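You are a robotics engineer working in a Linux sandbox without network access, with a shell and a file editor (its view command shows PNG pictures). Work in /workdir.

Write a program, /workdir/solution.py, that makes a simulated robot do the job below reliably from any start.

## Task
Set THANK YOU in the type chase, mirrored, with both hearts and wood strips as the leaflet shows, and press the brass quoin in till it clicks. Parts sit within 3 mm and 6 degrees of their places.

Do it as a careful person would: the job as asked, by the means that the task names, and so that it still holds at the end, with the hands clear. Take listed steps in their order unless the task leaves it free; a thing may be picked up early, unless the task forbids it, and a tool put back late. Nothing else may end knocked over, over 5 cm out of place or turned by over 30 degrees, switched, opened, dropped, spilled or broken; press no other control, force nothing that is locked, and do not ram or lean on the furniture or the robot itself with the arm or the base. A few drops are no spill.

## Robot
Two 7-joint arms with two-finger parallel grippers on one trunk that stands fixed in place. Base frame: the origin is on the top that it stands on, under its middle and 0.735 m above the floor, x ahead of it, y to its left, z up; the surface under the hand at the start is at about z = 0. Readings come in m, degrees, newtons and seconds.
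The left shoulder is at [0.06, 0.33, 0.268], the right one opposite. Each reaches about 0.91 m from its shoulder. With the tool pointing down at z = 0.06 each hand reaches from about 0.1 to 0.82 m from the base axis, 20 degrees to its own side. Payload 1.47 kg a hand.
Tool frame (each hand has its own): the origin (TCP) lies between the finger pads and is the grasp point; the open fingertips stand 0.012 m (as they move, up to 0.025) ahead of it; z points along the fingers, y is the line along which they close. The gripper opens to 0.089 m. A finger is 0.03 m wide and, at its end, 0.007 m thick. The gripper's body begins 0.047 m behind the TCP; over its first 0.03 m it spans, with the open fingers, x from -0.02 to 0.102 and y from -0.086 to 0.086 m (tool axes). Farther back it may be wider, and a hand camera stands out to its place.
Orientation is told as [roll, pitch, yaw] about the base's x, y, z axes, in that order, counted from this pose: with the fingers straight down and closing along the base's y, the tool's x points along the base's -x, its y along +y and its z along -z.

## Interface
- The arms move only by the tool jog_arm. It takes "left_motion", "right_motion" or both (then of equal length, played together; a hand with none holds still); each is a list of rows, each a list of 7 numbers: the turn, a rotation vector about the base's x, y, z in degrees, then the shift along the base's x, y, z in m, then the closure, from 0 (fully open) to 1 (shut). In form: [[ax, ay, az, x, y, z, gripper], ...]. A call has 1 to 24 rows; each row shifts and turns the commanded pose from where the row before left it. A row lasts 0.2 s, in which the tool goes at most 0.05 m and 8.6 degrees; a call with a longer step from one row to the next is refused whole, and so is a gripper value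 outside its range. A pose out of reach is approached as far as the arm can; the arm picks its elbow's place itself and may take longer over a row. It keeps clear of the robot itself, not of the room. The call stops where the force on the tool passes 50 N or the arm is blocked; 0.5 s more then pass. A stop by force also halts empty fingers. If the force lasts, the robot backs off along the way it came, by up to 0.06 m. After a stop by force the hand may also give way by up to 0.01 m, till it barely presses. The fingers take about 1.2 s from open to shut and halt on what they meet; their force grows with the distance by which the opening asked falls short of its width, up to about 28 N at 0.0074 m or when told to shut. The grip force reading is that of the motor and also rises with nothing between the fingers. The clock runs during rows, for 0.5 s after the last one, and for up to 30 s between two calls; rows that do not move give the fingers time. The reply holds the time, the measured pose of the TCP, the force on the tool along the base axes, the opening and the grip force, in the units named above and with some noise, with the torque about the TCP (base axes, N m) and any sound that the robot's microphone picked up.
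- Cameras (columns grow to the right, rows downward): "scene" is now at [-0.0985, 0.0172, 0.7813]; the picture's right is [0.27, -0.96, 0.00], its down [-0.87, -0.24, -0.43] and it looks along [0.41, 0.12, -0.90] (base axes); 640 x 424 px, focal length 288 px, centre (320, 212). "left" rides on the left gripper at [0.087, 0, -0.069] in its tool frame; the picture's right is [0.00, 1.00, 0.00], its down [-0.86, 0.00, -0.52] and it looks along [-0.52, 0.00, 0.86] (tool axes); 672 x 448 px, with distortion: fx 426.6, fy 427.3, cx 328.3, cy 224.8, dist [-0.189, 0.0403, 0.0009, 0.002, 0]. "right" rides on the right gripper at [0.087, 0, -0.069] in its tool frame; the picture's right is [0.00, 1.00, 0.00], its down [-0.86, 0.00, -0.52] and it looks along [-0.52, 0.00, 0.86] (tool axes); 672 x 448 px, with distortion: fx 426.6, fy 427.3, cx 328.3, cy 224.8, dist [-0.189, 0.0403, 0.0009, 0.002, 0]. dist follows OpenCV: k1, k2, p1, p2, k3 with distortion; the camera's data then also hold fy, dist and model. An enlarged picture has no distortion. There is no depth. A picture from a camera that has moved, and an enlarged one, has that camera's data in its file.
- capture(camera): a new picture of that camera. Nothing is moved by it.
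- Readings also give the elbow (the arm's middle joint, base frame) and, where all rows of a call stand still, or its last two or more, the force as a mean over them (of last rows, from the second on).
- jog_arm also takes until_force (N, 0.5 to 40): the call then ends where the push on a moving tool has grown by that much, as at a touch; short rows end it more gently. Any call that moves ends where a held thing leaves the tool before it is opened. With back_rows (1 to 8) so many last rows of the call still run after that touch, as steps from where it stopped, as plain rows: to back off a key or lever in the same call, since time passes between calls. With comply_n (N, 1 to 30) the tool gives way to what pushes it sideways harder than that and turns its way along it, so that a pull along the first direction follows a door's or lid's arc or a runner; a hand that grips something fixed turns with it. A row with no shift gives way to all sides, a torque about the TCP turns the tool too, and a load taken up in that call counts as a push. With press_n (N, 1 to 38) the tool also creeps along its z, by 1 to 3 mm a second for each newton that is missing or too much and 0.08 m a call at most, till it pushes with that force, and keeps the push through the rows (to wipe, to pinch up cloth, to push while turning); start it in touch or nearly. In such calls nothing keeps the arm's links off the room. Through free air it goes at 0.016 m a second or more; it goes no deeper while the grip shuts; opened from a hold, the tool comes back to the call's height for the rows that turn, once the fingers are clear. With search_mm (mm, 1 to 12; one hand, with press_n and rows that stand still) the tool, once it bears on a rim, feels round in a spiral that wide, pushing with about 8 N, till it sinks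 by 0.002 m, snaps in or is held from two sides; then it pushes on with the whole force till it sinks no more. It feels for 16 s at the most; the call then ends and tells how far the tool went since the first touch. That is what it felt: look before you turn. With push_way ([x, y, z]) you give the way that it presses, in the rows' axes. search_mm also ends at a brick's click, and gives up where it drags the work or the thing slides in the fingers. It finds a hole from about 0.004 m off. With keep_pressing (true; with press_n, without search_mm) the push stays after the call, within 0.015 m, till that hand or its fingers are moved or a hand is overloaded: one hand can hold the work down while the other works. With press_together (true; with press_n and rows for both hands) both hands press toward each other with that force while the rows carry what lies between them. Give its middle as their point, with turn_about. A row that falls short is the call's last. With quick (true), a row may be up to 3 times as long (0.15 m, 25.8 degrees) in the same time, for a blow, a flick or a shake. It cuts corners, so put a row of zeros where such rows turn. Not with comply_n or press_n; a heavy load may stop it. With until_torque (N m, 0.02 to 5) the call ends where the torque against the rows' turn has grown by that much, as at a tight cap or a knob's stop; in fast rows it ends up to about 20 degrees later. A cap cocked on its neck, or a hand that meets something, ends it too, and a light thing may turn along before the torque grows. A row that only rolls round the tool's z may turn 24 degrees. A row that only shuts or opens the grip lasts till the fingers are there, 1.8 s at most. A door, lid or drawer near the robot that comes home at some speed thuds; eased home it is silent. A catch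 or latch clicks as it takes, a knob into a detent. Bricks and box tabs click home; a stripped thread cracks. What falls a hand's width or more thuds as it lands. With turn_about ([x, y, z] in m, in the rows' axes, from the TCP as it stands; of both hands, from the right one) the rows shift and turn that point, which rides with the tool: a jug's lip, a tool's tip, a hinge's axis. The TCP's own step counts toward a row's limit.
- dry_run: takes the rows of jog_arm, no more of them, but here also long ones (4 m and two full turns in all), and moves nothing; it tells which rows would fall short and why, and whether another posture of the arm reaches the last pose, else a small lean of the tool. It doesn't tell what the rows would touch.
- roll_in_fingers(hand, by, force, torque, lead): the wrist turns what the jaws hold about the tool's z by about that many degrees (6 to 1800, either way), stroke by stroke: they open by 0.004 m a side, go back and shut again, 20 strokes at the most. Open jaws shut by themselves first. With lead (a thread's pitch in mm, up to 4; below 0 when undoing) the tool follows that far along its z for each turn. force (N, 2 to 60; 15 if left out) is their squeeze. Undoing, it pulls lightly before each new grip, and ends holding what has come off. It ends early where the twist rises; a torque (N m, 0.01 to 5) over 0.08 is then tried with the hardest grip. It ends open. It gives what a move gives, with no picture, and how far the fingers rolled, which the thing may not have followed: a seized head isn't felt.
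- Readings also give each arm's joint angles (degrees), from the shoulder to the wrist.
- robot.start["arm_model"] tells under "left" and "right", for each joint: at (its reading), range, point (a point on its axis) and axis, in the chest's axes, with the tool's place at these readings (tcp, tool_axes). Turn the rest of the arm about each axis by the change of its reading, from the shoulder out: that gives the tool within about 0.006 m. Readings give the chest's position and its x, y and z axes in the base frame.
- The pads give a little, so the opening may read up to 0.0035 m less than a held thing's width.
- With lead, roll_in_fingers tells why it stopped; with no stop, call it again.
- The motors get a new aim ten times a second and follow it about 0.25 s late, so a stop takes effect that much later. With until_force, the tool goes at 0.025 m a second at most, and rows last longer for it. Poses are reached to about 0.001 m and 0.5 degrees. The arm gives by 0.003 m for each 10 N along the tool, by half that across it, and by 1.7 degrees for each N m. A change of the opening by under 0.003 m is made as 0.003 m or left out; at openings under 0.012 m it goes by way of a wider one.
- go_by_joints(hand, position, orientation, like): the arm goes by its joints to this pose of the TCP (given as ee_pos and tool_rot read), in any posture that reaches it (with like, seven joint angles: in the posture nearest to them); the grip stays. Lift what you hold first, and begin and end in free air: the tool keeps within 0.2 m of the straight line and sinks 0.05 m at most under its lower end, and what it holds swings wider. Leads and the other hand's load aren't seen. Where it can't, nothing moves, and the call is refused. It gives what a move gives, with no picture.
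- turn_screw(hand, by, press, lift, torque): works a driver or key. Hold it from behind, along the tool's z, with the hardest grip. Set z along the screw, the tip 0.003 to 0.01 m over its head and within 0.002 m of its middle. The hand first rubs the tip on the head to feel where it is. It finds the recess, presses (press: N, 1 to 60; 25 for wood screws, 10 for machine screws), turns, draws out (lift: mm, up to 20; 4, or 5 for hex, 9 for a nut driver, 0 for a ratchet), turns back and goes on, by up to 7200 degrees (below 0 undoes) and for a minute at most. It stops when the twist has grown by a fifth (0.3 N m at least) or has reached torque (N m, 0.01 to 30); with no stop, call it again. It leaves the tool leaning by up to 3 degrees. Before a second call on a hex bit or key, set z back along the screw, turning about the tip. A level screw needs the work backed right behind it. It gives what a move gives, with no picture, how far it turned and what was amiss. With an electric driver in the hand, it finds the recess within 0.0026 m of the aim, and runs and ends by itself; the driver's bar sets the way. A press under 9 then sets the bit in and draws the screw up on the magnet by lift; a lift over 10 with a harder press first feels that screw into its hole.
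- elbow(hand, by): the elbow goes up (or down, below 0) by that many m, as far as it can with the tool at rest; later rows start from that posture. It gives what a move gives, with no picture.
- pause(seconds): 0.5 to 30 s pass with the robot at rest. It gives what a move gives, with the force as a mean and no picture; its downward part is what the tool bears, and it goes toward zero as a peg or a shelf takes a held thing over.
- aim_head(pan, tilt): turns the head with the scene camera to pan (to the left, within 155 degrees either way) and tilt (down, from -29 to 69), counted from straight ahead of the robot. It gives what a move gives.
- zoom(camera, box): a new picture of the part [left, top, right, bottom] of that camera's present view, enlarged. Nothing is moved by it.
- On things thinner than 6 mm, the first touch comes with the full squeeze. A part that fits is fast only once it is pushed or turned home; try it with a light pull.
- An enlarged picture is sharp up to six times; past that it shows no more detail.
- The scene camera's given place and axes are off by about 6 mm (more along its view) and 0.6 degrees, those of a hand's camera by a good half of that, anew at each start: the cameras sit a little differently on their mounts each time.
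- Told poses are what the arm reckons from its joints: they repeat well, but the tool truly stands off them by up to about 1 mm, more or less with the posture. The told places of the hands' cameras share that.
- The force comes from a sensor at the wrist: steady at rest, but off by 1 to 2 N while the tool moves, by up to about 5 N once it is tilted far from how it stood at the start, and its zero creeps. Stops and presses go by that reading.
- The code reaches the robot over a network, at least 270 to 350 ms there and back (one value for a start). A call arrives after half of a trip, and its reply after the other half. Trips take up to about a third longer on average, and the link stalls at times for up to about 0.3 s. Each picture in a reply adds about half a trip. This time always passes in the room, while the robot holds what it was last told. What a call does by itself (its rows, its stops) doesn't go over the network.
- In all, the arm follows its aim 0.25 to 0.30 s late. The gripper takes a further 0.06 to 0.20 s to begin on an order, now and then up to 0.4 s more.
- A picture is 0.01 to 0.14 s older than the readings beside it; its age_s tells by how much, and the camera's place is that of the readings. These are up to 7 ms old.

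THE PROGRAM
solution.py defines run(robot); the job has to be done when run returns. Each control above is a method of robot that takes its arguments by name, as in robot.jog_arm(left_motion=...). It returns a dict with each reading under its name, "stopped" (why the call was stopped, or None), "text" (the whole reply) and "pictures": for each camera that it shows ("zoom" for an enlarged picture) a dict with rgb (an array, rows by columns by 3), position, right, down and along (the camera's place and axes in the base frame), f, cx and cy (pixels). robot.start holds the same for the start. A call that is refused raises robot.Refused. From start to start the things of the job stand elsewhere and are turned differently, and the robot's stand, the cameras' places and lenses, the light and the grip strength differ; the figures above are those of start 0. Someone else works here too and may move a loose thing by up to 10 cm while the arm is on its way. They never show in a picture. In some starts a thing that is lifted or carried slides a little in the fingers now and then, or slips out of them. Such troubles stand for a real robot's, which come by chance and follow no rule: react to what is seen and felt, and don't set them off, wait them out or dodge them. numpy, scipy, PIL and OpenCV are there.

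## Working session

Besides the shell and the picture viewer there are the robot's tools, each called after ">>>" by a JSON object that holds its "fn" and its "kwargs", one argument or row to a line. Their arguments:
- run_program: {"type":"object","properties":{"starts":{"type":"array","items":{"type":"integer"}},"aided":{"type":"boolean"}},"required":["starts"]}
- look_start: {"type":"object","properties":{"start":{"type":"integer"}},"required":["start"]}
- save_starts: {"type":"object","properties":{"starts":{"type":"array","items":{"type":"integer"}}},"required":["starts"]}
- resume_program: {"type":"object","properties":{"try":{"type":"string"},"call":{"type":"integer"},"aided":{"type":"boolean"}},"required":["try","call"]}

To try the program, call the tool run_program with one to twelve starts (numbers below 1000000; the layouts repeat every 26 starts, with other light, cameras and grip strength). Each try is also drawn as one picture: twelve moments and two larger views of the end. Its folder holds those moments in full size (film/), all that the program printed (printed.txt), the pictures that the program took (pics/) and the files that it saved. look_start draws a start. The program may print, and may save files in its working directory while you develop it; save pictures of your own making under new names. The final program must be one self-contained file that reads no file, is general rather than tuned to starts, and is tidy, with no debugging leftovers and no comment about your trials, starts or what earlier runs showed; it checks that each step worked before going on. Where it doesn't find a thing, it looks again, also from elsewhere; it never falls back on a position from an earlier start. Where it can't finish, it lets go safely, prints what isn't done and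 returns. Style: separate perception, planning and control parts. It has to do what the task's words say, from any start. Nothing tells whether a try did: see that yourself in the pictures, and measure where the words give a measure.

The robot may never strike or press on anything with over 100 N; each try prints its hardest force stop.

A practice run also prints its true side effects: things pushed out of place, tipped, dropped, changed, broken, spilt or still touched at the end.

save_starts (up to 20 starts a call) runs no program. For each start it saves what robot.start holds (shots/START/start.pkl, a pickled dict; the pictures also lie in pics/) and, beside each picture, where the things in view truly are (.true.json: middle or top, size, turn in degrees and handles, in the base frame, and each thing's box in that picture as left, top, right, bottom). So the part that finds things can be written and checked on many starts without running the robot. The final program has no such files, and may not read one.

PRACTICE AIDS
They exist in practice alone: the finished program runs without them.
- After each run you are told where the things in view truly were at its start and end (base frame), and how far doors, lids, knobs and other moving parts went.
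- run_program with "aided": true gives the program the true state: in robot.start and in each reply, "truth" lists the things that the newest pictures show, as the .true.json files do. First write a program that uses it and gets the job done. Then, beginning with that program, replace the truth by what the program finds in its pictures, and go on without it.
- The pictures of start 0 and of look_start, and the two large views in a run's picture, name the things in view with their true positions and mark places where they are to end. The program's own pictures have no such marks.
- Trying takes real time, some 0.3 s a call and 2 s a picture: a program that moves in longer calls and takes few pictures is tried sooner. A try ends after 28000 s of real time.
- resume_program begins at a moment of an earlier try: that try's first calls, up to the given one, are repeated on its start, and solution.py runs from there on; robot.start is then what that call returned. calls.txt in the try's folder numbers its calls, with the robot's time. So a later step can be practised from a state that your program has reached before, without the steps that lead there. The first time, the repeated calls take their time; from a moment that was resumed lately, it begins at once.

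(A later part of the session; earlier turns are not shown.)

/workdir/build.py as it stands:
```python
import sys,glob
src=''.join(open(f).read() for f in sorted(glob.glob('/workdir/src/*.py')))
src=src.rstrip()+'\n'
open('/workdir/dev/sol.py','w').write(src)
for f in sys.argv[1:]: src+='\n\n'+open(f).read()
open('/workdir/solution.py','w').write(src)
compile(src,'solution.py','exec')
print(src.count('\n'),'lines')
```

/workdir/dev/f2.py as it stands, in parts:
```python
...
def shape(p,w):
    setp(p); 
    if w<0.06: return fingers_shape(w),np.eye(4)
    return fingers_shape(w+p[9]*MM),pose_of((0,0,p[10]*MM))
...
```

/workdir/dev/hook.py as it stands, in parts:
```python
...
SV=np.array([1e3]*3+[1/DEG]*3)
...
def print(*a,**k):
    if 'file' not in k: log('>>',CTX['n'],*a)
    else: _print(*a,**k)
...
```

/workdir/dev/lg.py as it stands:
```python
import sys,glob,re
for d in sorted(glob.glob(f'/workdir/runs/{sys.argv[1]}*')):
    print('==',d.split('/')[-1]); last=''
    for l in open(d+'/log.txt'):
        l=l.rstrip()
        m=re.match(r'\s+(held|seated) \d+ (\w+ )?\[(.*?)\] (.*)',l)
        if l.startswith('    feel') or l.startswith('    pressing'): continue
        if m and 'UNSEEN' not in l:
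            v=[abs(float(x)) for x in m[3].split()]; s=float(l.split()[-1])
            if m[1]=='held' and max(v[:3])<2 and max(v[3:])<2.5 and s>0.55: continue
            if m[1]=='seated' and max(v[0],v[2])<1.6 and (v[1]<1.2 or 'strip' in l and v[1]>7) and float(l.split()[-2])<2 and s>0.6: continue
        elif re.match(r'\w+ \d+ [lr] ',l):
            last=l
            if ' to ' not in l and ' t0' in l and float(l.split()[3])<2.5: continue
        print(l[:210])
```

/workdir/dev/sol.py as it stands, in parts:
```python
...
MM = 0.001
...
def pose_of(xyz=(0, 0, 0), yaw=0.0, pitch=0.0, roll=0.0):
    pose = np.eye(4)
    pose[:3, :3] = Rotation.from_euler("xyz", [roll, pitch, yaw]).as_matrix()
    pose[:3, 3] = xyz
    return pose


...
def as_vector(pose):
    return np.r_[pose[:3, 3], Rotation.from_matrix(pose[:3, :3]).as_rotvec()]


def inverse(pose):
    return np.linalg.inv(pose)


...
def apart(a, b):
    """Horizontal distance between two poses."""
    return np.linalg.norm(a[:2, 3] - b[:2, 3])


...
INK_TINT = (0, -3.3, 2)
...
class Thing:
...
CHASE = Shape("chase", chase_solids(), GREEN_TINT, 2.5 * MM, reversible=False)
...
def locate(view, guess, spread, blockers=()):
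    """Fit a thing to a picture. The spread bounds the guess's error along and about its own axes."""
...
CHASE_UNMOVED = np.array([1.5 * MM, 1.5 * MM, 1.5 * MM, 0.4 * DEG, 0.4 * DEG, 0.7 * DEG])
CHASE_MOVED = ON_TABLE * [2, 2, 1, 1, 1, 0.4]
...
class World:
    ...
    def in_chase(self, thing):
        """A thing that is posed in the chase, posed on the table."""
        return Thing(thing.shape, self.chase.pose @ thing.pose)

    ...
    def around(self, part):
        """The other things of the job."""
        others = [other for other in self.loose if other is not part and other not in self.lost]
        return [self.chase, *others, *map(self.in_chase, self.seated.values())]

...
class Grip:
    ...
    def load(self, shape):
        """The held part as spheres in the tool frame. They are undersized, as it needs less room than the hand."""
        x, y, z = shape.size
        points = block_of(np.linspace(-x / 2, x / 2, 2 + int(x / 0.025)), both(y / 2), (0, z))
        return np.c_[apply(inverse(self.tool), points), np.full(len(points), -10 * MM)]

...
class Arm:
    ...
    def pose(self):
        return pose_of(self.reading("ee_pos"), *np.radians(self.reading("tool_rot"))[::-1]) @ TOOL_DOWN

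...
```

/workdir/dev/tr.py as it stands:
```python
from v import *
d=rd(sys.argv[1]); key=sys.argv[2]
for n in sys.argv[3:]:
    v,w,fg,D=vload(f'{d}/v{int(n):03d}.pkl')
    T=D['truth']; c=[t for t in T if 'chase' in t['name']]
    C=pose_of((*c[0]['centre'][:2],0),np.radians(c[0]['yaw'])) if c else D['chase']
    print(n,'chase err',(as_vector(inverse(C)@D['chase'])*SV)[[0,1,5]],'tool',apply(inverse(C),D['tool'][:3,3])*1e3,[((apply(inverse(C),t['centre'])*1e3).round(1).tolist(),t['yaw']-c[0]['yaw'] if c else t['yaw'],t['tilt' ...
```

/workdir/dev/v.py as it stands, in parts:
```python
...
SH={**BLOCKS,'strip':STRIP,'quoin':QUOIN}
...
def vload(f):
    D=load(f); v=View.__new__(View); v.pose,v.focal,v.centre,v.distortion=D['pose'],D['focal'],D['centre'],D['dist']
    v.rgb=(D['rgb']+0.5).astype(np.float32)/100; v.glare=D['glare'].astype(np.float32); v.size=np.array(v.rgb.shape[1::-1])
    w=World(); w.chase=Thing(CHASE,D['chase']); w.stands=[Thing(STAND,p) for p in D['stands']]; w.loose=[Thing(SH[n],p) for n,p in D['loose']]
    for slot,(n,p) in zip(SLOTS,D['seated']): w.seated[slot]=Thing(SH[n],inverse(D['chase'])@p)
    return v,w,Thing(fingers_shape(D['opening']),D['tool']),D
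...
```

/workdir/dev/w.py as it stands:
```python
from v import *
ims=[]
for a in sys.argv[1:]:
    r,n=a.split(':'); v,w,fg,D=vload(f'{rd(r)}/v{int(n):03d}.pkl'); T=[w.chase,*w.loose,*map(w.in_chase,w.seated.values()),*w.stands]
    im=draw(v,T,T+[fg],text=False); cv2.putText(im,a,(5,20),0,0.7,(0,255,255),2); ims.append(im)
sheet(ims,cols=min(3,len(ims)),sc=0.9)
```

>>> {"fn": "run_program", "kwargs": {
  "starts": [9,11,12,14,15,16,20,22,23],
  "aided": true
}}

```text
start 9: the program ran to its end; ended at 956 s after 449 calls; force stops 0; side effects: none; picture: runs/030_start9/film.png
truly, at the start (base frame, m): type chase middle [0.305, -0.19, 0.009], turned -101.0 degrees; letter t type block middle [0.285, -0.047, 0.012], turned -166.0 degrees; letter h type block middle [0.293, -0.563, 0.012], turned 107.0 degrees; letter a type block middle [0.256, -0.344, 0.012], turned -79.0 degrees; letter n type block middle [0.328, -0.409, 0.012], turned -100.0 degrees; letter k type block middle [0.356, 0.066, 0.012], turned -38.0 degrees; wood furniture strip middle [0.163, 0.171, 0.006], turned 103.0 degrees; heart type block middle [0.148, -0.078, 0.012], turned 128.0 degrees; letter y type block middle [0.21, 0.038, 0.012], turned 59.0 degrees; letter o type block middle [0.327, -0.497, 0.012], turned 91.0 degrees; letter u type block middle [0.387, -0.047, 0.012], turned 76.0 degrees; heart type block middle [0.17, -0.435, 0.012], turned -78.0 degrees; wood furniture strip middle [0.312, -0.454, 0.006], turned -2.0 degrees; brass spring quoin middle [0.118, -0.206, 0.009], turned -99.0 degrees; album leaflet middle [0.7, 0.006, 0.133], turned -180.0 degrees; chipboard spacer middle [0.395, 0.175, 0.011], turned -90.0 degrees
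truly, at the end (base frame, m): type chase middle [0.305, -0.19, 0.009], turned -101.0 degrees; letter t type block middle [0.342, -0.258, 0.02], turned -101.0 degrees; letter h type block middle [0.347, -0.231, 0.02], turned 79.0 degrees; letter a type block middle [0.352, -0.201, 0.02], turned -101.0 degrees; letter n type block middle [0.358, -0.171, 0.02], turned 79.0 degrees; letter k type block middle [0.363, -0.142, 0.02], turned -101.0 degrees; wood furniture strip middle [0.27, -0.183, 0.014], turned -101.0 degrees; heart type block middle [0.286, -0.248, 0.02], turned -101.0 degrees; letter y type block middle [0.292, -0.22, 0.02], turned -101.0 degrees; letter o type block middle [0.298, -0.188, 0.02], turned 79.0 degrees; letter u type block middle [0.303, -0.158, 0.02], turned -101.0 degrees; heart type block middle [0.308, -0.131, 0.02], turned -101.0 degrees; wood furniture strip middle [0.325, -0.193, 0.014], turned 79.0 degrees; brass spring quoin middle [0.249, -0.18, 0.017], turned 79.0 degrees

start 11: the program ran to its end; ended at 994 s after 488 calls; force stops 0; side effects: none; picture: runs/030_start11/film.png
truly, at the start (base frame, m): type chase middle [0.197, 0.198, 0.009], turned -88.0 degrees; letter h type block middle [0.382, 0.175, 0.012], turned 13.0 degrees; letter a type block middle [0.419, 0.494, 0.012], turned 173.0 degrees; letter n type block middle [0.358, -0.004, 0.012], turned 24.0 degrees; letter k type block middle [0.336, 0.264, 0.012], turned 8.0 degrees; heart type block middle [0.174, 0.024, 0.012], turned -34.0 degrees; letter y type block middle [0.336, 0.11, 0.012], turned -89.0 degrees; letter o type block middle [0.277, -0.006, 0.012], turned 13.0 degrees; letter u type block middle [0.387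, 0.351, 0.012], turned -66.0 degrees; heart type block middle [0.263, 0.347, 0.012], turned -22.0 degrees; wood furniture strip middle [0.253, -0.136, 0.006], turned 103.0 degrees; brass spring quoin middle [0.309, 0.426, 0.009], turned 5.0 degrees; chipboard spacer middle [0.395, 0.575, 0.011], turned -90.0 degrees; type leaflet middle [0.534, 0.08, 0.133], turned -90.0 degrees; spacer rest middle [0.395, 0.598, 0.005], turned -90.0 degrees; chipboard spacer middle [0.395, 0.621, 0.011], turned -90.0 degrees
truly, at the end (base frame, m): type chase middle [0.197, 0.198, 0.009], turned -88.0 degrees; letter t type block middle [0.248, 0.14, 0.02], turned -88.0 degrees; letter h type block middle [0.247, 0.167, 0.02], turned -88.0 degrees; letter a type block middle [0.246, 0.198, 0.02], turned -88.0 degrees; letter n type block middle [0.245, 0.229, 0.02], turned 92.0 degrees; letter k type block middle [0.244, 0.258, 0.02], turned -88.0 degrees; wood furniture strip middle [0.162, 0.198, 0.014], turned -88.0 degrees; heart type block middle [0.192, 0.138, 0.02], turned -88.0 degrees; letter y type block middle [0.191, 0.167, 0.02], turned -88.0 degrees; letter o type block middle [0.19, 0.199, 0.02], turned 92.0 degrees; letter u type block middle [0.189, 0.23, 0.02], turned -88.0 degrees; heart type block middle [0.188, 0.257, 0.02], turned -88.0 degrees; wood furniture strip middle [0.218, 0.2, 0.014], turned -88.0 degrees; brass spring quoin middle [0.141, 0.197, 0.017], turned 92.0 degrees

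start 12: the program ran to its end; ended at 1080 s after 499 calls; force stops 0; side effects: none; picture: runs/030_start12/film.png
truly, at the start (base frame, m): type chase middle [0.314, -0.131, 0.009], turned -84.0 degrees; letter t type block middle [0.181, 0.109, 0.012], turned -87.0 degrees; letter h type block middle [0.355, -0.286, 0.012], turned 141.0 degrees; letter a type block middle [0.106, 0.007, 0.012], turned -7.0 degrees; letter n type block middle [0.119, -0.058, 0.012], turned -90.0 degrees; letter k type block middle [0.282, 0.04, 0.012], turned 134.0 degrees; wood furniture strip middle [0.159, 0.061, 0.006], turned 172.0 degrees; heart type block middle [0.063, -0.228, 0.012], turned -168.0 degrees; letter y type block middle [0.437, 0.057, 0.012], turned 141.0 degrees; letter o type block middle [0.231, -0.365, 0.012], turned 173.0 degrees; letter u type block middle [0.286, 0.256, 0.012], turned 121.0 degrees; heart type block middle [0.142, -0.221, 0.012], turned 87.0 degrees; wood furniture strip middle [0.341, -0.395, 0.006], turned -153.0 degrees; brass spring quoin middle [0.338, 0.117, 0.009], turned -54.0 degrees; type leaflet middle [0.534, -0.22, 0.133], turned -90.0 degrees; album leaflet middle [0.7, 0.106, 0.133], turned -180.0 degrees
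truly, at the end (base frame, m): type chase middle [0.314, -0.132, 0.009], turned -84.0 degrees; letter t type block middle [0.368, -0.186, 0.02], turned -84.0 degrees; letter h type block middle [0.365, -0.159, 0.02], turned -84.0 degrees; letter a type block middle [0.362, -0.129, 0.02], turned -84.0 degrees; letter n type block middle [0.359, -0.098, 0.02], turned 96.0 degrees; letter k type block middle [0.356, -0.069, 0.02], turned -84.0 degrees; wood furniture strip middle [0.278, -0.134, 0.014], turned 96.0 degrees; heart type block middle [0.3, -0.073, 0.02], turned -85.0 degrees; letter y type block middle [0.309, -0.164, 0.02], turned -84.0 degrees; letter o type block middle [0.306, -0.131, 0.02], turned -84.0 degrees; letter u type block middle [0.303, -0.1, 0.02], turned -85.0 degrees; heart type block middle [0.312, -0.192, 0.02], turned -84.0 degrees; wood furniture strip middle [0.334, -0.129, 0.014], turned 96.0 degrees; brass spring quoin middle [0.257, -0.138, 0.017], turned -84.0 degrees

start 14: the program ran to its end; ended at 1020 s after 480 calls; force stops 0; side effects: none; picture: runs/030_start14/film.png
truly, at the start (base frame, m): type chase middle [0.29, -0.22, 0.009], turned 180.0 degrees; letter t type block middle [0.343, 0.1, 0.012], turned -16.0 degrees; letter h type block middle [0.375, -0.405, 0.012], turned 172.0 degrees; letter a type block middle [0.092, -0.099, 0.012], turned -15.0 degrees; letter n type block middle [0.121, -0.243, 0.012], turned -120.0 degrees; letter k type block middle [0.422, 0.039, 0.012], turned 64.0 degrees; wood furniture strip middle [0.124, 0.065, 0.006], turned -145.0 degrees; heart type block middle [0.302, -0.09, 0.012], turned 102.0 degrees; letter y type block middle [0.394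, -0.033, 0.012], turned 32.0 degrees; letter o type block middle [0.349, -0.527, 0.012], turned -150.0 degrees; letter u type block middle [0.277, -0.376, 0.012], turned 159.0 degrees; wood furniture strip middle [0.295, -0.463, 0.006], turned 8.0 degrees; brass spring quoin middle [0.312, 0.02, 0.009], turned -91.0 degrees; type leaflet middle [0.534, -0.32, 0.133], turned -90.0 degrees; chipboard spacer middle [0.395, 0.175, 0.011], turned -90.0 degrees; spacer rest middle [0.395, 0.198, 0.005], turned -90.0 degrees
truly, at the end (base frame, m): type chase middle [0.29, -0.22, 0.009], turned 180.0 degrees; letter t type block middle [0.229, -0.269, 0.02], turned 180.0 degrees; letter h type block middle [0.257, -0.269, 0.02], turned 0.0 degrees; letter a type block middle [0.287, -0.269, 0.02], turned 180.0 degrees; letter n type block middle [0.318, -0.269, 0.02], turned 180.0 degrees; letter k type block middle [0.347, -0.269, 0.02], turned 180.0 degrees; wood furniture strip middle [0.29, -0.184, 0.014], turned 180.0 degrees; heart type block middle [0.229, -0.213, 0.02], turned 180.0 degrees; letter y type block middle [0.258, -0.213, 0.02], turned 180.0 degrees; letter o type block middle [0.29, -0.212, 0.02], turned 0.0 degrees; letter u type block middle [0.321, -0.213, 0.02], turned 180.0 degrees; heart type block middle [0.348, -0.213, 0.02], turned 180.0 degrees; wood furniture strip middle [0.29, -0.241, 0.014], turned 180.0 degrees; brass spring quoin middle [0.29, -0.164, 0.017], turned 0.0 degrees

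start 15: the program ran to its end; ended at 976 s after 477 calls; force stops 0; side effects: none; picture: runs/030_start15/film.png
truly, at the start (base frame, m): type chase middle [0.305, 0.194, 0.009], turned -92.0 degrees; letter t type block middle [0.24, 0.518, 0.012], turned -31.0 degrees; letter h type block middle [0.241, 0.014, 0.012], turned -141.0 degrees; letter a type block middle [0.396, 0.469, 0.012], turned 114.0 degrees; letter n type block middle [0.185, 0.057, 0.012], turned 3.0 degrees; letter k type block middle [0.406, 0.402, 0.012], turned 90.0 degrees; wood furniture strip middle [0.327, 0.411, 0.006], turned 78.0 degrees; heart type block middle [0.136, 0.225, 0.012], turned -140.0 degrees; letter y type block middle [0.17, 0.323, 0.012], turned -179.0 degrees; letter o type block middle [0.02, 0.141, 0.012], turned 94.0 degrees; letter u type block middle [0.233, 0.431, 0.012], turned 154.0 degrees; heart type block middle [0.111, -0.082, 0.012], turned 40.0 degrees; wood furniture strip middle [0.326, -0.076, 0.006], turned -6.0 degrees; brass spring quoin middle [0.386, 0.346, 0.009], turned -79.0 degrees; type leaflet middle [0.534, 0.08, 0.133], turned -90.0 degrees; chipboard spacer middle [0.395, 0.575, 0.011], turned -90.0 degrees
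truly, at the end (base frame, m): type chase middle [0.305, 0.194, 0.009], turned -92.0 degrees; letter t type block middle [0.351, 0.132, 0.02], turned -92.0 degrees; letter h type block middle [0.352, 0.16, 0.02], turned -92.0 degrees; letter a type block middle [0.353, 0.19, 0.02], turned -92.0 degrees; letter n type block middle [0.354, 0.221, 0.02], turned 88.0 degrees; letter k type block middle [0.356, 0.251, 0.02], turned -92.0 degrees; wood furniture strip middle [0.325, 0.194, 0.014], turned -92.0 degrees; heart type block middle [0.3, 0.253, 0.02], turned -92.0 degrees; letter y type block middle [0.296, 0.163, 0.02], turned -92.0 degrees; letter o type block middle [0.297, 0.195, 0.02], turned 87.0 degrees; letter u type block middle [0.299, 0.226, 0.02], turned -92.0 degrees; heart type block middle [0.295, 0.135, 0.02], turned -92.0 degrees; wood furniture strip middle [0.269, 0.197, 0.014], turned 88.0 degrees; brass spring quoin middle [0.248, 0.197, 0.017], turned -92.0 degrees

start 16: the program ran to its end; ended at 967 s after 474 calls; force stops 0; side effects: none; picture: runs/030_start16/film.png
truly, at the start (base frame, m): type chase middle [0.288, -0.2, 0.009], turned -95.0 degrees; letter t type block middle [0.434, -0.016, 0.012], turned -57.0 degrees; letter h type block middle [0.372, -0.365, 0.012], turned 139.0 degrees; letter a type block middle [0.257, 0.017, 0.012], turned -176.0 degrees; letter k type block middle [0.088, 0.053, 0.012], turned -109.0 degrees; wood furniture strip middle [0.206, 0.146, 0.006], turned 69.0 degrees; heart type block middle [0.161, -0.191, 0.012], turned 158.0 degrees; letter y type block middle [0.365, 0.087, 0.012], turned 105.0 degrees; letter o type block middle [0.386, -0.435, 0.012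], turned 131.0 degrees; letter u type block middle [0.15, -0.099, 0.012], turned 92.0 degrees; wood furniture strip middle [0.232, -0.464, 0.006], turned -159.0 degrees; brass spring quoin middle [0.352, -0.031, 0.009], turned -134.0 degrees; type leaflet middle [0.534, -0.32, 0.133], turned -90.0 degrees; chipboard spacer middle [0.395, 0.175, 0.011], turned -90.0 degrees; album leaflet middle [0.7, 0.006, 0.133], turned 180.0 degrees; spacer rest middle [0.395, 0.198, 0.005], turned -90.0 degrees
truly, at the end (base frame, m): type chase middle [0.288, -0.2, 0.009], turned -95.0 degrees; letter t type block middle [0.331, -0.264, 0.02], turned -95.0 degrees; letter h type block middle [0.334, -0.237, 0.02], turned 85.0 degrees; letter a type block middle [0.337, -0.207, 0.02], turned -95.0 degrees; letter n type block middle [0.339, -0.176, 0.02], turned -95.0 degrees; letter k type block middle [0.342, -0.147, 0.02], turned -95.0 degrees; wood furniture strip middle [0.309, -0.201, 0.014], turned 85.0 degrees; heart type block middle [0.276, -0.259, 0.02], turned -95.0 degrees; letter y type block middle [0.278, -0.231, 0.02], turned -95.0 degrees; letter o type block middle [0.281, -0.199, 0.02], turned 85.0 degrees; letter u type block middle [0.284, -0.168, 0.02], turned -95.0 degrees; heart type block middle [0.286, -0.141, 0.02], turned -95.0 degrees; wood furniture strip middle [0.253, -0.196, 0.014], turned 85.0 degrees; brass spring quoin middle [0.232, -0.195, 0.017], turned 84.0 degrees

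start 20: the program ran to its end; ended at 839 s after 404 calls; force stops 0; side effects: none; picture: runs/030_start20/film.png
truly, at the start (base frame, m): type chase middle [0.276, 0.148, 0.009], turned -135.0 degrees; letter t type block middle [0.502, 0.433, 0.012], turned 77.0 degrees; letter h type block middle [0.166, 0.294, 0.012], turned -122.0 degrees; letter a type block middle [0.462, 0.217, 0.012], turned 9.0 degrees; letter n type block middle [0.043, 0.148, 0.012], turned -164.0 degrees; letter k type block middle [0.221, 0.311, 0.012], turned 37.0 degrees; wood furniture strip middle [0.372, 0.443, 0.006], turned 5.0 degrees; heart type block middle [0.202, 0.006, 0.012], turned 76.0 degrees; letter y type block middle [0.498, 0.336, 0.012], turned 10.0 degrees; letter o type block middle [0.147, -0.045, 0.012], turned -43.0 degrees; letter u type block middle [0.444, 0.298, 0.012], turned -35.0 degrees; heart type block middle [0.134, 0.082, 0.012], turned -97.0 degrees; wood furniture strip middle [0.045, -0.122, 0.006], turned 54.0 degrees; brass spring quoin middle [0.377, 0.252, 0.009], turned -163.0 degrees; type leaflet middle [0.302, -0.128, 0.133], turned -132.0 degrees; album front cover middle [0.615, 0.549, 0.011], turned 135.0 degrees
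truly, at the end (base frame, m): type chase middle [0.276, 0.148, 0.009], turned -135.0 degrees; letter t type block middle [0.268, 0.072, 0.02], turned -135.0 degrees; letter h type block middle [0.287, 0.091, 0.02], turned -135.0 degrees; letter a type block middle [0.309, 0.112, 0.02], turned -135.0 degrees; letter n type block middle [0.331, 0.134, 0.02], turned -135.0 degrees; letter k type block middle [0.351, 0.155, 0.02], turned -135.0 degrees; wood furniture strip middle [0.291, 0.134, 0.014], turned 45.0 degrees; heart type block middle [0.312, 0.195, 0.02], turned -135.0 degrees; letter y type block middle [0.248, 0.131, 0.02], turned -135.0 degrees; letter o type block middle [0.271, 0.154, 0.02], turned -135.0 degrees; letter u type block middle [0.293, 0.176, 0.02], turned -135.0 degrees; heart type block middle [0.228, 0.111, 0.02], turned -135.0 degrees; wood furniture strip middle [0.25, 0.174, 0.014], turned -135.0 degrees; brass spring quoin middle [0.236, 0.188, 0.017], turned 45.0 degrees

start 22: the program ran to its end; ended at 1476 s after 692 calls; force stops 0; side effects: none; picture: runs/030_start22/film.png
truly, at the start (base frame, m): type chase middle [0.25, -0.197, 0.009], turned 178.0 degrees; letter t type block middle [0.11, -0.032, 0.012], turned 97.0 degrees; letter h type block middle [0.387, -0.362, 0.012], turned 3.0 degrees; letter a type block middle [0.411, 0.1, 0.012], turned -110.0 degrees; letter n type block middle [0.323, -0.356, 0.012], turned 140.0 degrees; letter k type block middle [0.279, 0.141, 0.012], turned 137.0 degrees; wood furniture strip middle [0.258, 0.08, 0.006], turned 5.0 degrees; heart type block middle [0.283, -0.013, 0.012], turned -30.0 degrees; letter y type block middle [0.416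, -0.064, 0.012], turned 177.0 degrees; letter o type block middle [0.337, -0.464, 0.012], turned 27.0 degrees; letter u type block middle [0.056, -0.145, 0.012], turned -42.0 degrees; heart type block middle [0.07, -0.23, 0.012], turned -126.0 degrees; brass spring quoin middle [0.357, -0.028, 0.009], turned -13.0 degrees; type leaflet middle [0.534, -0.32, 0.133], turned -90.0 degrees; album leaflet middle [0.7, 0.006, 0.133], turned 180.0 degrees; chipboard spacer middle [0.395, 0.175, 0.011], turned -90.0 degrees
truly, at the end (base frame, m): type chase middle [0.25, -0.198, 0.009], turned 178.0 degrees; letter t type block middle [0.188, -0.244, 0.02], turned 178.0 degrees; letter h type block middle [0.216, -0.245, 0.02], turned -2.0 degrees; letter a type block middle [0.246, -0.246, 0.02], turned 178.0 degrees; letter n type block middle [0.277, -0.247, 0.02], turned -2.0 degrees; letter k type block middle [0.306, -0.248, 0.02], turned 178.0 degrees; wood furniture strip middle [0.25, -0.218, 0.014], turned -2.0 degrees; heart type block middle [0.19, -0.188, 0.02], turned 178.0 degrees; letter y type block middle [0.219, -0.189, 0.02], turned 178.0 degrees; letter o type block middle [0.251, -0.19, 0.02], turned 178.0 degrees; letter u type block middle [0.282, -0.191, 0.02], turned 178.0 degrees; heart type block middle [0.309, -0.192, 0.02], turned 178.0 degrees; wood furniture strip middle [0.252, -0.162, 0.014], turned 178.0 degrees; brass spring quoin middle [0.252, -0.141, 0.017], turned 178.0 degrees

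start 23: the program ran to its end; ended at 1016 s after 496 calls; force stops 0; side effects: none; picture: runs/030_start23/film.png
truly, at the start (base frame, m): type chase middle [0.334, -0.116, 0.009], turned -88.0 degrees; letter t type block middle [0.082, 0.116, 0.012], turned -120.0 degrees; letter h type block middle [0.368, -0.252, 0.012], turned -8.0 degrees; letter a type block middle [0.452, 0.049, 0.012], turned -164.0 degrees; letter n type block middle [0.175, -0.343, 0.012], turned -127.0 degrees; letter k type block middle [0.408, 0.152, 0.012], turned 13.0 degrees; wood furniture strip middle [0.223, 0.19, 0.006], turned 22.0 degrees; heart type block middle [0.173, -0.047, 0.012], turned 126.0 degrees; letter y type block middle [0.248, 0.039, 0.012], turned 157.0 degrees; letter o type block middle [0.161, -0.136, 0.012], turned -51.0 degrees; letter u type block middle [0.157, 0.068, 0.012], turned -78.0 degrees; heart type block middle [0.266, -0.335, 0.012], turned -172.0 degrees; wood furniture strip middle [0.328, -0.418, 0.006], turned 21.0 degrees; brass spring quoin middle [0.322, 0.068, 0.009], turned -104.0 degrees; type leaflet middle [0.534, -0.22, 0.133], turned -90.0 degrees; lantern leaflet middle [0.731, -0.3, 0.133], turned 90.0 degrees
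truly, at the end (base frame, m): type chase middle [0.334, -0.116, 0.009], turned -88.0 degrees; letter t type block middle [0.384, -0.174, 0.02], turned -88.0 degrees; letter h type block middle [0.383, -0.147, 0.02], turned -88.0 degrees; letter a type block middle [0.382, -0.117, 0.02], turned -88.0 degrees; letter n type block middle [0.381, -0.086, 0.02], turned 92.0 degrees; letter k type block middle [0.38, -0.057, 0.02], turned -88.0 degrees; wood furniture strip middle [0.298, -0.116, 0.014], turned -88.0 degrees; heart type block middle [0.328, -0.176, 0.02], turned -88.0 degrees; letter y type block middle [0.327, -0.148, 0.02], turned -88.0 degrees; letter o type block middle [0.326, -0.116, 0.02], turned -88.0 degrees; letter u type block middle [0.325, -0.085, 0.02], turned -88.0 degrees; heart type block middle [0.324, -0.057, 0.02], turned -88.0 degrees; wood furniture strip middle [0.354, -0.116, 0.014], turned -88.0 degrees; brass spring quoin middle [0.277, -0.118, 0.017], turned -88.0 degrees
```

```bash
cd /workdir && python3 dev/lg.py 030 | grep -v '! posture\|stops so far\|^stock\|heard: snap\|held thing left\|seated .* quoin \[.* [12]\.[0-9]\]' | grep -v '^[a-zA-Z]* [0-9]* [lr] [0-9.]* from .* t0 to .* t0' | cut -c1-200
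```

```text
== 030_start11
>> 190 Setback: the heart is not where it was.
   press 477 [-1.2 -55.0 57.6] [-0.4, -0.4, -0.3] True
>> 479 The type is set and the quoin has clicked.
cpu 73 calls 487
FINAL . . . . . . . . . . . . .
== 030_start12
   REFUSED right [150.5 -25.6 -87.7 149.7 4.2 41.1 68.9] [145.4 -3.8 -86.2 143.5 5.6 20.7 -16.6] (30, 6, [101, -18, 68]) (169, 6, [228, 76, 167]) own 162
>> 100 Setback: go_by_joints was refused: it found no way there; nothing moved.
  held 103 [0.0 0.0 0.2 -0.0 0.5 -0.0] 0.55
  seated 144 N [-0.4 -1.4 0.5] 0.2 0.92
   REFUSED left [-57.1 16.8 -11.8 97.5 22.1 50.4 -158.4] [-81.8 27.5 0.0 105.0 0.0 47.5 -168.5] (95, 5, [257, -183, 484]) (15, 6, [138, -272, 196]) own 15
>> 204 Setback: go_by_joints was refused: it found no way there; nothing moved.
   REFUSED left [-65.2 42.3 17.5 34.9 -12.9 42.0 -13.2] [-76.3 63.3 0.0 43.3 0.0 73.4 -70.0] (159, 5, [323, -154, 607]) (22, 5, [191, -292, 330]) own 22
>> 296 Setback: go_by_joints was refused: it found no way there; nothing moved.
  seated 443 strip [-1.0 0.2 0.1] 0.1 0.59
   press 485 [-1.1 -56.0 57.7] [-0.6, -0.5, -0.5] True
>> 487 The type is set and the quoin has clicked.
cpu 118 calls 495
FINAL . . . . . . . . . . . . .
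== 030_start14
  held 187 [4.8 -0.1 -7.2 -0.0 -29.2 -0.0] 0.69
>> 187 Setback: the N has shifted in the fingers.
   press 471 [0.8 -56.5 57.7] [-1.3, -0.9, -0.5] True
>> 473 The type is set and the quoin has clicked.
cpu 82 calls 479
FINAL . . . . . . . . . . . . .
== 030_start15
>> 138 Setback: something is in the way of the fingers at the K.
  seated 208 strip [-2.6 0.3 -0.3] 1.2 0.67
  held 238 [-1.2 -0.1 -1.8 0.1 9.3 -0.0] 0.46
   press 468 [0.6 -56.0 58.1] [0.7, 0.2, 0.1] True
>> 470 The type is set and the quoin has clicked.
cpu 105 calls 476
FINAL . . . . . . . . . . . . .
== 030_start16
  held 136 [-1.0 0.1 -2.1 0.0 1.4 0.1] 0.77
  held 157 [-0.0 -0.0 -2.4 -0.0 1.6 0.1] 0.72
>> 208 Setback: a part has left the right hand.
  seated 237 strip [0.0 0.0 0.0] UNSEEN
heart 337 l 2.7 from [206, -359, 10] t0
   REFUSED left [-65.9 42.1 17.2 34.7 -12.5 42.4 7.9] [-77.8 61.4 0.0 46.7 0.0 71.9 -46.4] (151, 5, [316, -157, 610]) (10, 5, [174, -292, 330]) own 10
>> 350 Setback: go_by_joints was refused: it found no way there; nothing moved.
strip 395 r 2.8 from [234, -465, 6] t0
  held 406 [-0.4 -0.1 -2.9 0.0 -0.2 0.1] 0.85
   press 462 [0.3 -56.6 57.4] [-0.8, -0.7, 0.4] True
>> 464 The type is set and the quoin has clicked.
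cpu 87 calls 472
FINAL . . . . . . . . . . . . .
== 030_start20
  seated 235 strip [-0.7 0.1 0.0] 1.2 0.58
  held 244 [-1.4 0.0 -3.5 -0.0 2.9 0.0] 0.89
  held 337 [-0.0 -0.1 -2.9 0.0 0.2 0.1] 0.87
   press 394 [0.5 -55.8 57.6] [0.5, 0.0, 0.1] True
>> 396 The type is set and the quoin has clicked.
cpu 67 calls 403
FINAL . . . . . . . . . . . . .
== 030_start22
  held 73 [0.7 0.3 -0.4 0.1 2.2 -0.0] 0.46
>> 506 Setback: the chase is not where it was.
>> 526 Setback: the chase is not where it was.
  held 548 [2.0 -0.0 -1.0 -0.0 0.5 0.3] 0.77
>> 550 Setback: the strip does not go down.
>> 569 Setback: the fingers did not get hold of the strip.
  FALLEN 573 strip ('[220.3 59.2 5.5]', 61, 2, np.float64(1.0)) [([0.22, 0.059, 0.006], -119.0, 0)]
>> 582 Setback: the chase is not where it was.
>> 605 Setback: the strip does not go down.
   press 682 [0.9 -56.2 57.5] [0.5, 0.2, -0.2] True
>> 684 The type is set and the quoin has clicked.
cpu 131 calls 691
FINAL . . . . . . . . . . . . .
== 030_start23
  held 118 [-0.2 0.0 0.2 -0.0 -0.2 -0.0] 0.45
>> 184 Setback: a part has left the right hand.
  held 260 [-0.9 -0.0 -2.5 0.0 -0.4 0.0] 0.79
  seated 274 strip [0.0 0.0 0.0] UNSEEN
   press 485 [-0.1 -56.6 57.7] [-0.1, -0.2, 0.0] True
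>> 487 The type is set and the quoin has clicked.
cpu 97 calls 495
FINAL . . . . . . . . . . . . .
== 030_start9
  held 248 [-0.3 0.0 -2.3 0.0 1.5 -0.0] 0.83
  held 347 [0.5 -0.0 -2.7 0.1 -13.6 0.0] 0.77
   press 438 [-0.3 -56.5 58.4] [0.3, -0.1, -0.2] True
>> 440 The type is set and the quoin has clicked.
cpu 81 calls 448
FINAL . . . . . . . . . . . . .
```

```bash
cd /workdir && awk '/seated .* heart/{c++} c>=2' runs/030_start22/log.txt | grep -v 'pressing\|near' | cut -c1-150 | head -70; cd dev; python3 w.py 030_start22:506 030_start22:526 030_start22:548 030_start22:582 030_start22:603 ; python3 tr.py 030_start22 strip 506 526 548 582 603
```

```text
  seated 480 heart [0.8 -0.4 0.4] 0.3 0.75
strip 480 r 3.1 from [210, -451, 6] t0 to [208, 11] t0 lean 0
    feel 486 [-0.0 -0.0 -26.0] - [5.4 285.4 29.3] [-0.2, -0.4, -0.2]
  held 493 [0.9 0.1 -0.8 -0.0 -0.1 0.2] 0.75
    feel 495 [0.0 0.0 -38.0] T [73.2 -244.8 29.2] [-0.1, -0.1, 0.2]
strip 497 r 0.9 from [208, 11, 6] t0
    feel 502 [-0.0 -0.0 -26.0] - [49.6 -208.2 31.6] [-0.1, -0.2, -0.1]
  held 506 [-0.2 0.0 -0.9 0.0 -0.6 0.2] 0.72
>> 506 Setback: the chase is not where it was.
  held 508 [-0.0 0.0 -0.3 -0.0 0.5 0.0] 0.81
    feel 510 [0.0 0.0 -38.0] T [74.6 -206.6 31.7] [0.0, -0.5, 0.2]
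strip 516 r 0.8 from [183, 11, 6] t0
    feel 522 [-0.0 -0.0 -26.0] - [74.1 -206.8 31.3] [0.0, -0.3, -0.1]
  held 526 [0.1 0.0 -0.7 0.0 -0.5 0.2] 0.77
>> 526 Setback: the chase is not where it was.
  held 530 [-0.2 0.0 -0.2 -0.0 0.2 -0.0] 0.83
    feel 532 [0.0 0.0 -38.0] T [23.7 -182.8 31.5] [-0.3, -0.2, 0.2]
strip 538 r 0.8 from [233, -14, 6] t0
    feel 544 [-0.0 -0.0 -26.0] - [23.1 -183.9 31.7] [-0.3, -0.4, 0.0]
  held 548 [2.0 -0.0 -1.0 -0.0 0.5 0.3] 0.77
    feel 550 [0.0 0.0 -31.0] T [-2.3 -55.0 48.4] [-0.3, -0.4, -0.1]
>> 550 Setback: the strip does not go down.
  held 553 [-1.2 0.0 0.1 0.0 -0.4 -0.1] 0.81
    feel 555 [0.0 0.0 -38.0] T [48.4 -182.6 31.2] [-0.2, -0.3, 0.2]
strip 560 r 0.8 from [208, -14, 6] t0
strip 563 r 0.8 from [216, 1, 6] t0
    feel 567 [-0.0 -0.0 -26.0] - [40.1 -196.0 31.5] [-0.1, -0.6, 0.1]
>> 569 Setback: the fingers did not get hold of the strip.
  FALLEN 573 strip ('[220.3 59.2 5.5]', 61, 2, np.float64(1.0)) [([0.22, 0.059, 0.006], -119.0, 0)]
strip 573 r 1.0 from [220, 59, 6] t0
    feel 578 [-0.0 -0.0 -26.0] - [37.6 -256.6 31.0] [-0.1, -0.4, 0.0]
  held 582 [-1.7 0.0 -0.5 0.0 -0.7 0.2] 0.68
>> 582 Setback: the chase is not where it was.
  held 585 [-0.5 0.0 -0.2 -0.0 0.8 -0.0] 0.79
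    feel 587 [0.0 0.0 -38.0] T [-2.7 -185.1 31.3] [-0.2, -0.8, 0.3]
strip 593 r 0.9 from [258, -14, 6] t0
    feel 599 [-0.0 -0.0 -26.0] - [-1.6 -182.1 31.8] [-0.4, -0.4, 0.0]
  held 603 [-0.1 0.1 -0.7 0.0 -0.6 0.2] 0.73
    feel 605 [0.0 0.0 -31.0] T [0.2 -54.9 47.5] [0.6, -0.6, -0.1]
>> 605 Setback: the strip does not go down.
  held 609 [1.0 -0.0 -0.6 0.0 0.4 -0.0] 0.85
    feel 611 [0.0 0.0 -38.0] T [72.3 -130.8 31.9] [-0.4, -0.6, 0.4]
strip 616 r 0.6 from [183, -64, 6] t0
    feel 621 [-0.0 -0.0 -26.0] - [71.6 -130.8 30.6] [-0.3, -0.3, 0.0]
  held 625 [0.5 -0.0 -0.5 0.0 0.1 0.2] 0.83
    feel 627 [0.0 0.0 -24.5] T [-0.4 -46.4 48.4] [-0.4, -0.7, 0.8]
  seated 630 strip [0.4 -9.8 -0.7] 0.6 0.96
    feel 635 [0.0 0.0 -22.0] - [-0.4 -82.8 38.4] [-0.1, -0.3, -0.1]
  seated 639 strip [-0.4 0.4 -0.3] 1.3 0.99
quoin 639 l 0.3 from [358, -30, 8] t0
    feel 656 [-0.0 -0.0 -26.0] - [-100.7 -172.8 35.7] [0.6, 0.3, -0.3]
  held 661 [1.5 0.1 -0.9 0.0 -1.1 -0.1] 0.92
    feel 663 [0.0 0.0 -31.0] T [0.1 -56.4 46.1] [-0.7, 0.6, -0.9]
  seated 666 quoin [0.2 -0.5 1.6] 1.2 0.95
    feel 671 [0.0 0.0 -9.6] T [0.3 -56.2 50.5] [0.3, 0.8, 0.6]
   ! 681 jog_arm heard: snap
   press 682 [0.9 -56.2 57.5] [0.5, 0.2, -0.2] True
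  seated 684 quoin [0.2 -0.4 1.3] 2.2 0.97
>> 684 The type is set and the quoin has clicked.
cpu 131 calls 691
FINAL . . . . . . . . . . . . .
506 chase err [-0.66  0.06  0.01] tool [ -0.73 -53.66  78.6 ] [([-0.7, 20.0, 14.0], -180.0, 0), ([-0.4, -47.0, 54.0], 0.0, 15)]
526 chase err [-0.37 -0.26  0.1 ] tool [ -0.01 -54.13  78.2 ] [([-0.7, 20.0, 14.0], -180.0, 0), ([-0.3, -48.0, 54.0], 0.0, 15)]
548 chase err [-0.02  0.26  0.08] tool [  0.09 -54.03  78.3 ] [([-0.7, 20.0, 14.0], -180.0, 0), ([0.7, -48.0, 54.0], 0.0, 15)]
582 chase err [-0.36 -0.77  0.17] tool [ -0.28 -55.04  77.3 ] [([-0.7, 20.0, 14.0], -180.0, 0), ([-2.3, -49.1, 53.0], -180.0, 15)]
603 chase err [-0.41 -0.69  0.15] tool [ -0.69 -54.76  77.2 ] [([-0.7, 20.0, 14.0], -180.0, 0), ([-0.3, -48.0, 53.0], -180.0, 15)]
```

View /workdir/pics/a.png

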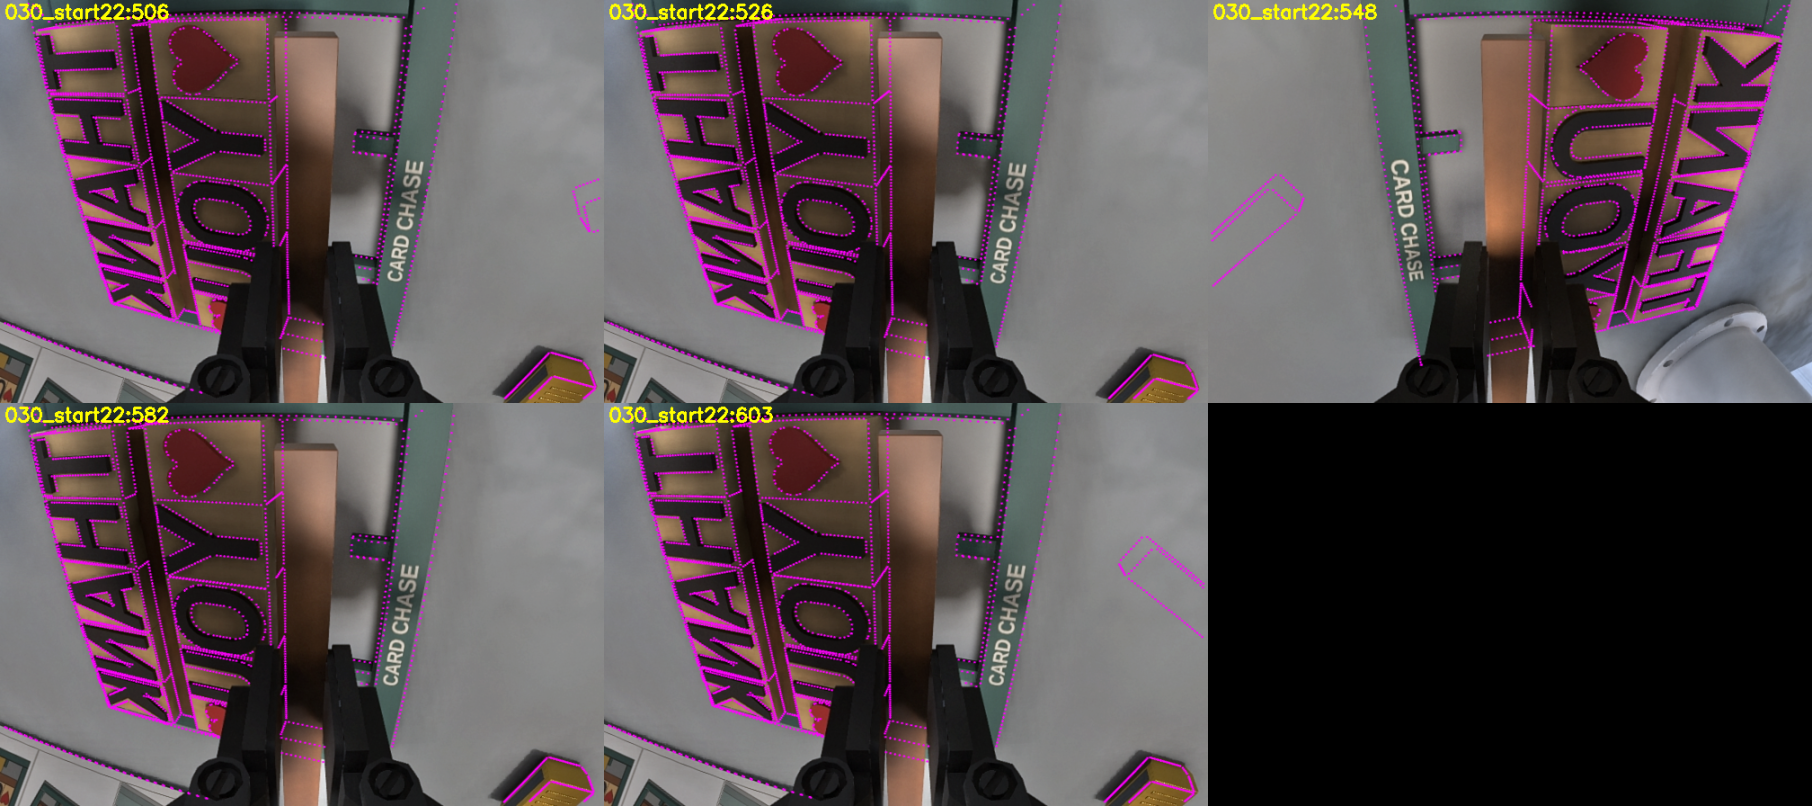

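```bash
cd /workdir/dev && cat > c2.py <<'EOF'
from v import *
import pickle,copy
def lettered(blocks):
    s=copy.copy(CHASE); L=[CHASE.samples]
    for b in blocks:
        m=b.shape.samples[(b.shape.samples[:,4]==INK_TINT).all(1)][::2].copy()
        m[:,:4]=m[:,:4]@b.pose[:3,:3].T; m[:,0]+=b.pose[:3,3]; L.append(m)
    s.samples=np.vstack(L); return s
def pick(v,th,bl):
    u,m=(locate(v,th,s,bl) for s in (CHASE_UNMOVED,CHASE_MOVED))
    return m if 1.02-m.support<0.6*(1.02-u.support) or apart(m.pose,u.pose)<MM else u
rows=[]
for d in sorted(sum([glob.glob('/workdir/runs/'+a) for a in sys.argv[2:]],[])):
  for f in sorted(glob.glob(d+'/v*.pkl')):
    if '028_start13' in d and int(f[-7:-4])>420: continue
    v,w,fg,D=vload(f); T=D['truth'] or []; c=[t for t in T if 'chase' in t['name']]
    if not c or len(w.seated)<2 or np.linalg.norm(D['tool'][:2,3]-D['chase'][:2,3])>0.1: continue
    C=pose_of((*c[0]['centre'][:2],0),np.radians(c[0]['yaw']))
    bl=[fg]+([Thing(SH[D['held'][0]],D['held'][1])] if D['held'] else [])+w.stands
    e=lambda t:np.r_[(as_vector(inverse(C)@t.pose)*SV)[[0,1,5]],t.support]
    S=[s for s in list(w.seated)[:-1] if s.shape.glyph]
    a=pick(v,w.chase,bl+w.around(None)[1:])
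    b=pick(v,Thing(lettered(S),w.chase.pose),bl+[w.in_chase(s if s in S else p) for s,p in w.seated.items()])
    rows.append((d[14:],f[-7:-4],e(a),e(b)))
pickle.dump(rows,open(sys.argv[1],'wb'))
EOF
python3 ../build.py dev/hook.py >/dev/null 2>&1 || (cd .. && python3 build.py dev/hook.py); export OMP_NUM_THREADS=1
(timeout 560 python3 c2.py c2a.pkl '030_start22' '030_start1[1245]' '028_start13' '028_start21' & timeout 560 python3 c2.py c2b.pkl '029_start[04568]' 029_start24 030_start23; wait)
python3 - <<'EOF'
import pickle,numpy as np
np.set_printoptions(suppress=True,precision=2,linewidth=200)
R=pickle.load(open('c2a.pkl','rb'))+pickle.load(open('c2b.pkl','rb'))
for d in sorted({r[0] for r in R}):
    A=np.array([r[2] for r in R if r[0]==d]);B=np.array([r[3] for r in R if r[0]==d])
    print(d,len(A),'own',np.median(A,0),A[:,:3].std(0),'min',A[:,3].min().round(2),'| let',np.median(B,0),B[:,:3].std(0),'min',B[:,3].min().round(2))
for r in R:
    if min(r[2][3],r[3][3])<0.74 or abs(r[2]-r[3])[:2].max()>1.5: print(*r)
EOF
```

```text
2366 lines
028_start13 24 own [ 0.2   0.3  -0.12  0.99] [0.88 0.14 0.1 ] min 0.81 | let [ 0.37  0.36 -0.2   0.89] [0.49 0.19 0.17] min 0.66
028_start21 37 own [ 0.42  0.05 -0.35  0.99] [0.53 0.36 0.13] min 0.85 | let [ 0.34  0.1  -0.35  0.84] [0.47 0.41 0.17] min 0.62
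029_start0 33 own [ 0.1   0.38 -0.05  0.99] [0.32 0.46 0.15] min 0.86 | let [0.12 0.39 0.03 0.87] [0.28 0.46 0.17] min 0.79
029_start24 29 own [0.17 0.21 0.56 0.97] [0.24 0.33 0.33] min 0.83 | let [0.15 0.22 0.63 0.88] [0.25 0.29 0.35] min 0.78
029_start4 30 own [0.53 0.18 0.27 0.98] [0.65 0.4  0.17] min 0.76 | let [0.63 0.2  0.18 0.88] [0.67 0.31 0.15] min 0.68
029_start5 29 own [-0.3   0.41  0.29  0.97] [0.51 0.49 0.17] min 0.85 | let [-0.3   0.39  0.29  0.9 ] [0.48 0.48 0.15] min 0.74
029_start6 29 own [ 0.64 -0.05  0.47  0.98] [0.36 0.23 0.08] min 0.8 | let [0.73 0.07 0.5  0.89] [0.34 0.24 0.1 ] min 0.74
029_start8 31 own [0.03 0.15 0.23 0.98] [0.4  0.23 0.1 ] min 0.79 | let [0.23 0.2  0.23 0.9 ] [0.27 0.25 0.19] min 0.7
030_start11 29 own [-0.65  0.26  0.2   0.98] [0.27 0.4  0.11] min 0.79 | let [-0.44  0.28  0.07  0.87] [0.36 0.37 0.12] min 0.68
030_start12 29 own [ 0.4  -0.7  -0.11  0.98] [0.27 0.22 0.09] min 0.81 | let [ 0.53 -0.74 -0.15  0.87] [0.32 0.26 0.13] min 0.7
030_start14 29 own [ 0.36  0.13 -0.07  0.99] [0.31 0.36 0.07] min 0.84 | let [ 0.6   0.16 -0.17  0.87] [0.42 0.38 0.14] min 0.75
030_start15 29 own [-0.53 -0.38 -0.51  0.99] [0.35 0.44 0.1 ] min 0.84 | let [-0.46 -0.34 -0.53  0.88] [0.36 0.46 0.15] min 0.73
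030_start22 39 own [-0.02 -0.36  0.05  0.96] [0.39 0.37 0.13] min 0.66 | let [ 0.19 -0.34 -0.05  0.84] [0.33 0.36 0.13] min 0.73
030_start23 30 own [-0.47 -0.23 -0.16  0.97] [0.43 0.39 0.18] min 0.79 | let [-0.3  -0.19 -0.25  0.86] [0.41 0.39 0.19] min 0.73
028_start13 406 [ 0.42  0.07 -0.17  0.81] [ 0.88 -0.23 -0.56  0.7 ]
028_start13 415 [ 4.31  0.26 -0.14  0.82] [ 1.67  0.27 -0.19  0.66]
028_start21 315 [-0.43  0.14 -0.4   1.  ] [-0.22  0.12 -0.75  0.74]
028_start21 321 [-0.41 -0.24 -0.38  0.97] [-0.24 -0.23 -0.67  0.68]
028_start21 427 [ 1.06 -0.15 -0.38  0.98] [ 0.94 -0.02 -0.17  0.68]
028_start21 436 [ 0.59 -0.21 -0.46  1.  ] [ 0.5  -0.05 -0.31  0.72]
028_start21 447 [ 0.15  0.19 -0.29  0.9 ] [ 0.33  0.33 -0.45  0.62]
028_start21 452 [-0.13  0.28 -0.37  0.92] [-0.1   0.47 -0.49  0.67]
028_start21 508 [ 0.04  0.21 -0.25  0.96] [-0.    0.39 -0.31  0.72]
028_start21 517 [ 0.06  0.23 -0.19  0.93] [-0.    0.39 -0.28  0.73]
030_start11 338 [-0.44  0.57  0.06  0.81] [ 0.22  0.33 -0.31  0.7 ]
030_start11 347 [-0.82  0.61  0.21  0.79] [-0.23  0.41 -0.01  0.68]
030_start12 410 [ 0.41 -1.14 -0.11  0.81] [ 0.82 -1.35 -0.39  0.7 ]
030_start12 420 [ 0.3  -0.83 -0.1   0.91] [ 1.25 -0.97 -0.28  0.7 ]
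030_start12 487 [ 0.08 -0.51 -0.06  0.85] [ 0.14 -0.41 -0.05  0.71]
030_start15 403 [-0.89 -0.19 -0.62  0.89] [-0.88 -0.1  -0.7   0.73]
030_start22 480 [-0.66  0.07  0.02  1.  ] [-0.49  0.02 -0.02  0.73]
030_start22 506 [ 0.34 -0.21  0.07  0.69] [ 0.49 -0.13  0.07  0.82]
030_start22 526 [ 0.07 -0.26  0.15  0.66] [ 0.21 -0.19  0.16  0.82]
030_start22 582 [ 0.43 -0.03  0.1   0.69] [0.6  0.04 0.1  0.82]
030_start22 603 [ 0.34 -0.4   0.09  0.71] [ 0.51 -0.34  0.09  0.82]
029_start4 389 [0.47 1.25 0.33 0.76] [ 0.97  0.94 -0.03  0.68]
029_start4 399 [0.9  0.92 0.33 0.81] [0.98 0.79 0.24 0.69]
029_start6 363 [0.33 0.19 0.52 0.91] [0.57 0.07 0.27 0.74]
029_start8 485 [0.01 0.06 0.11 0.79] [ 0.54 -0.15 -0.18  0.7 ]
030_start23 470 [-0.02  0.56 -0.36  0.89] [ 0.03  0.59 -0.34  0.74]
030_start23 487 [-1.12  0.48 -0.42  0.79] [-0.05  0.48 -0.35  0.73]
```

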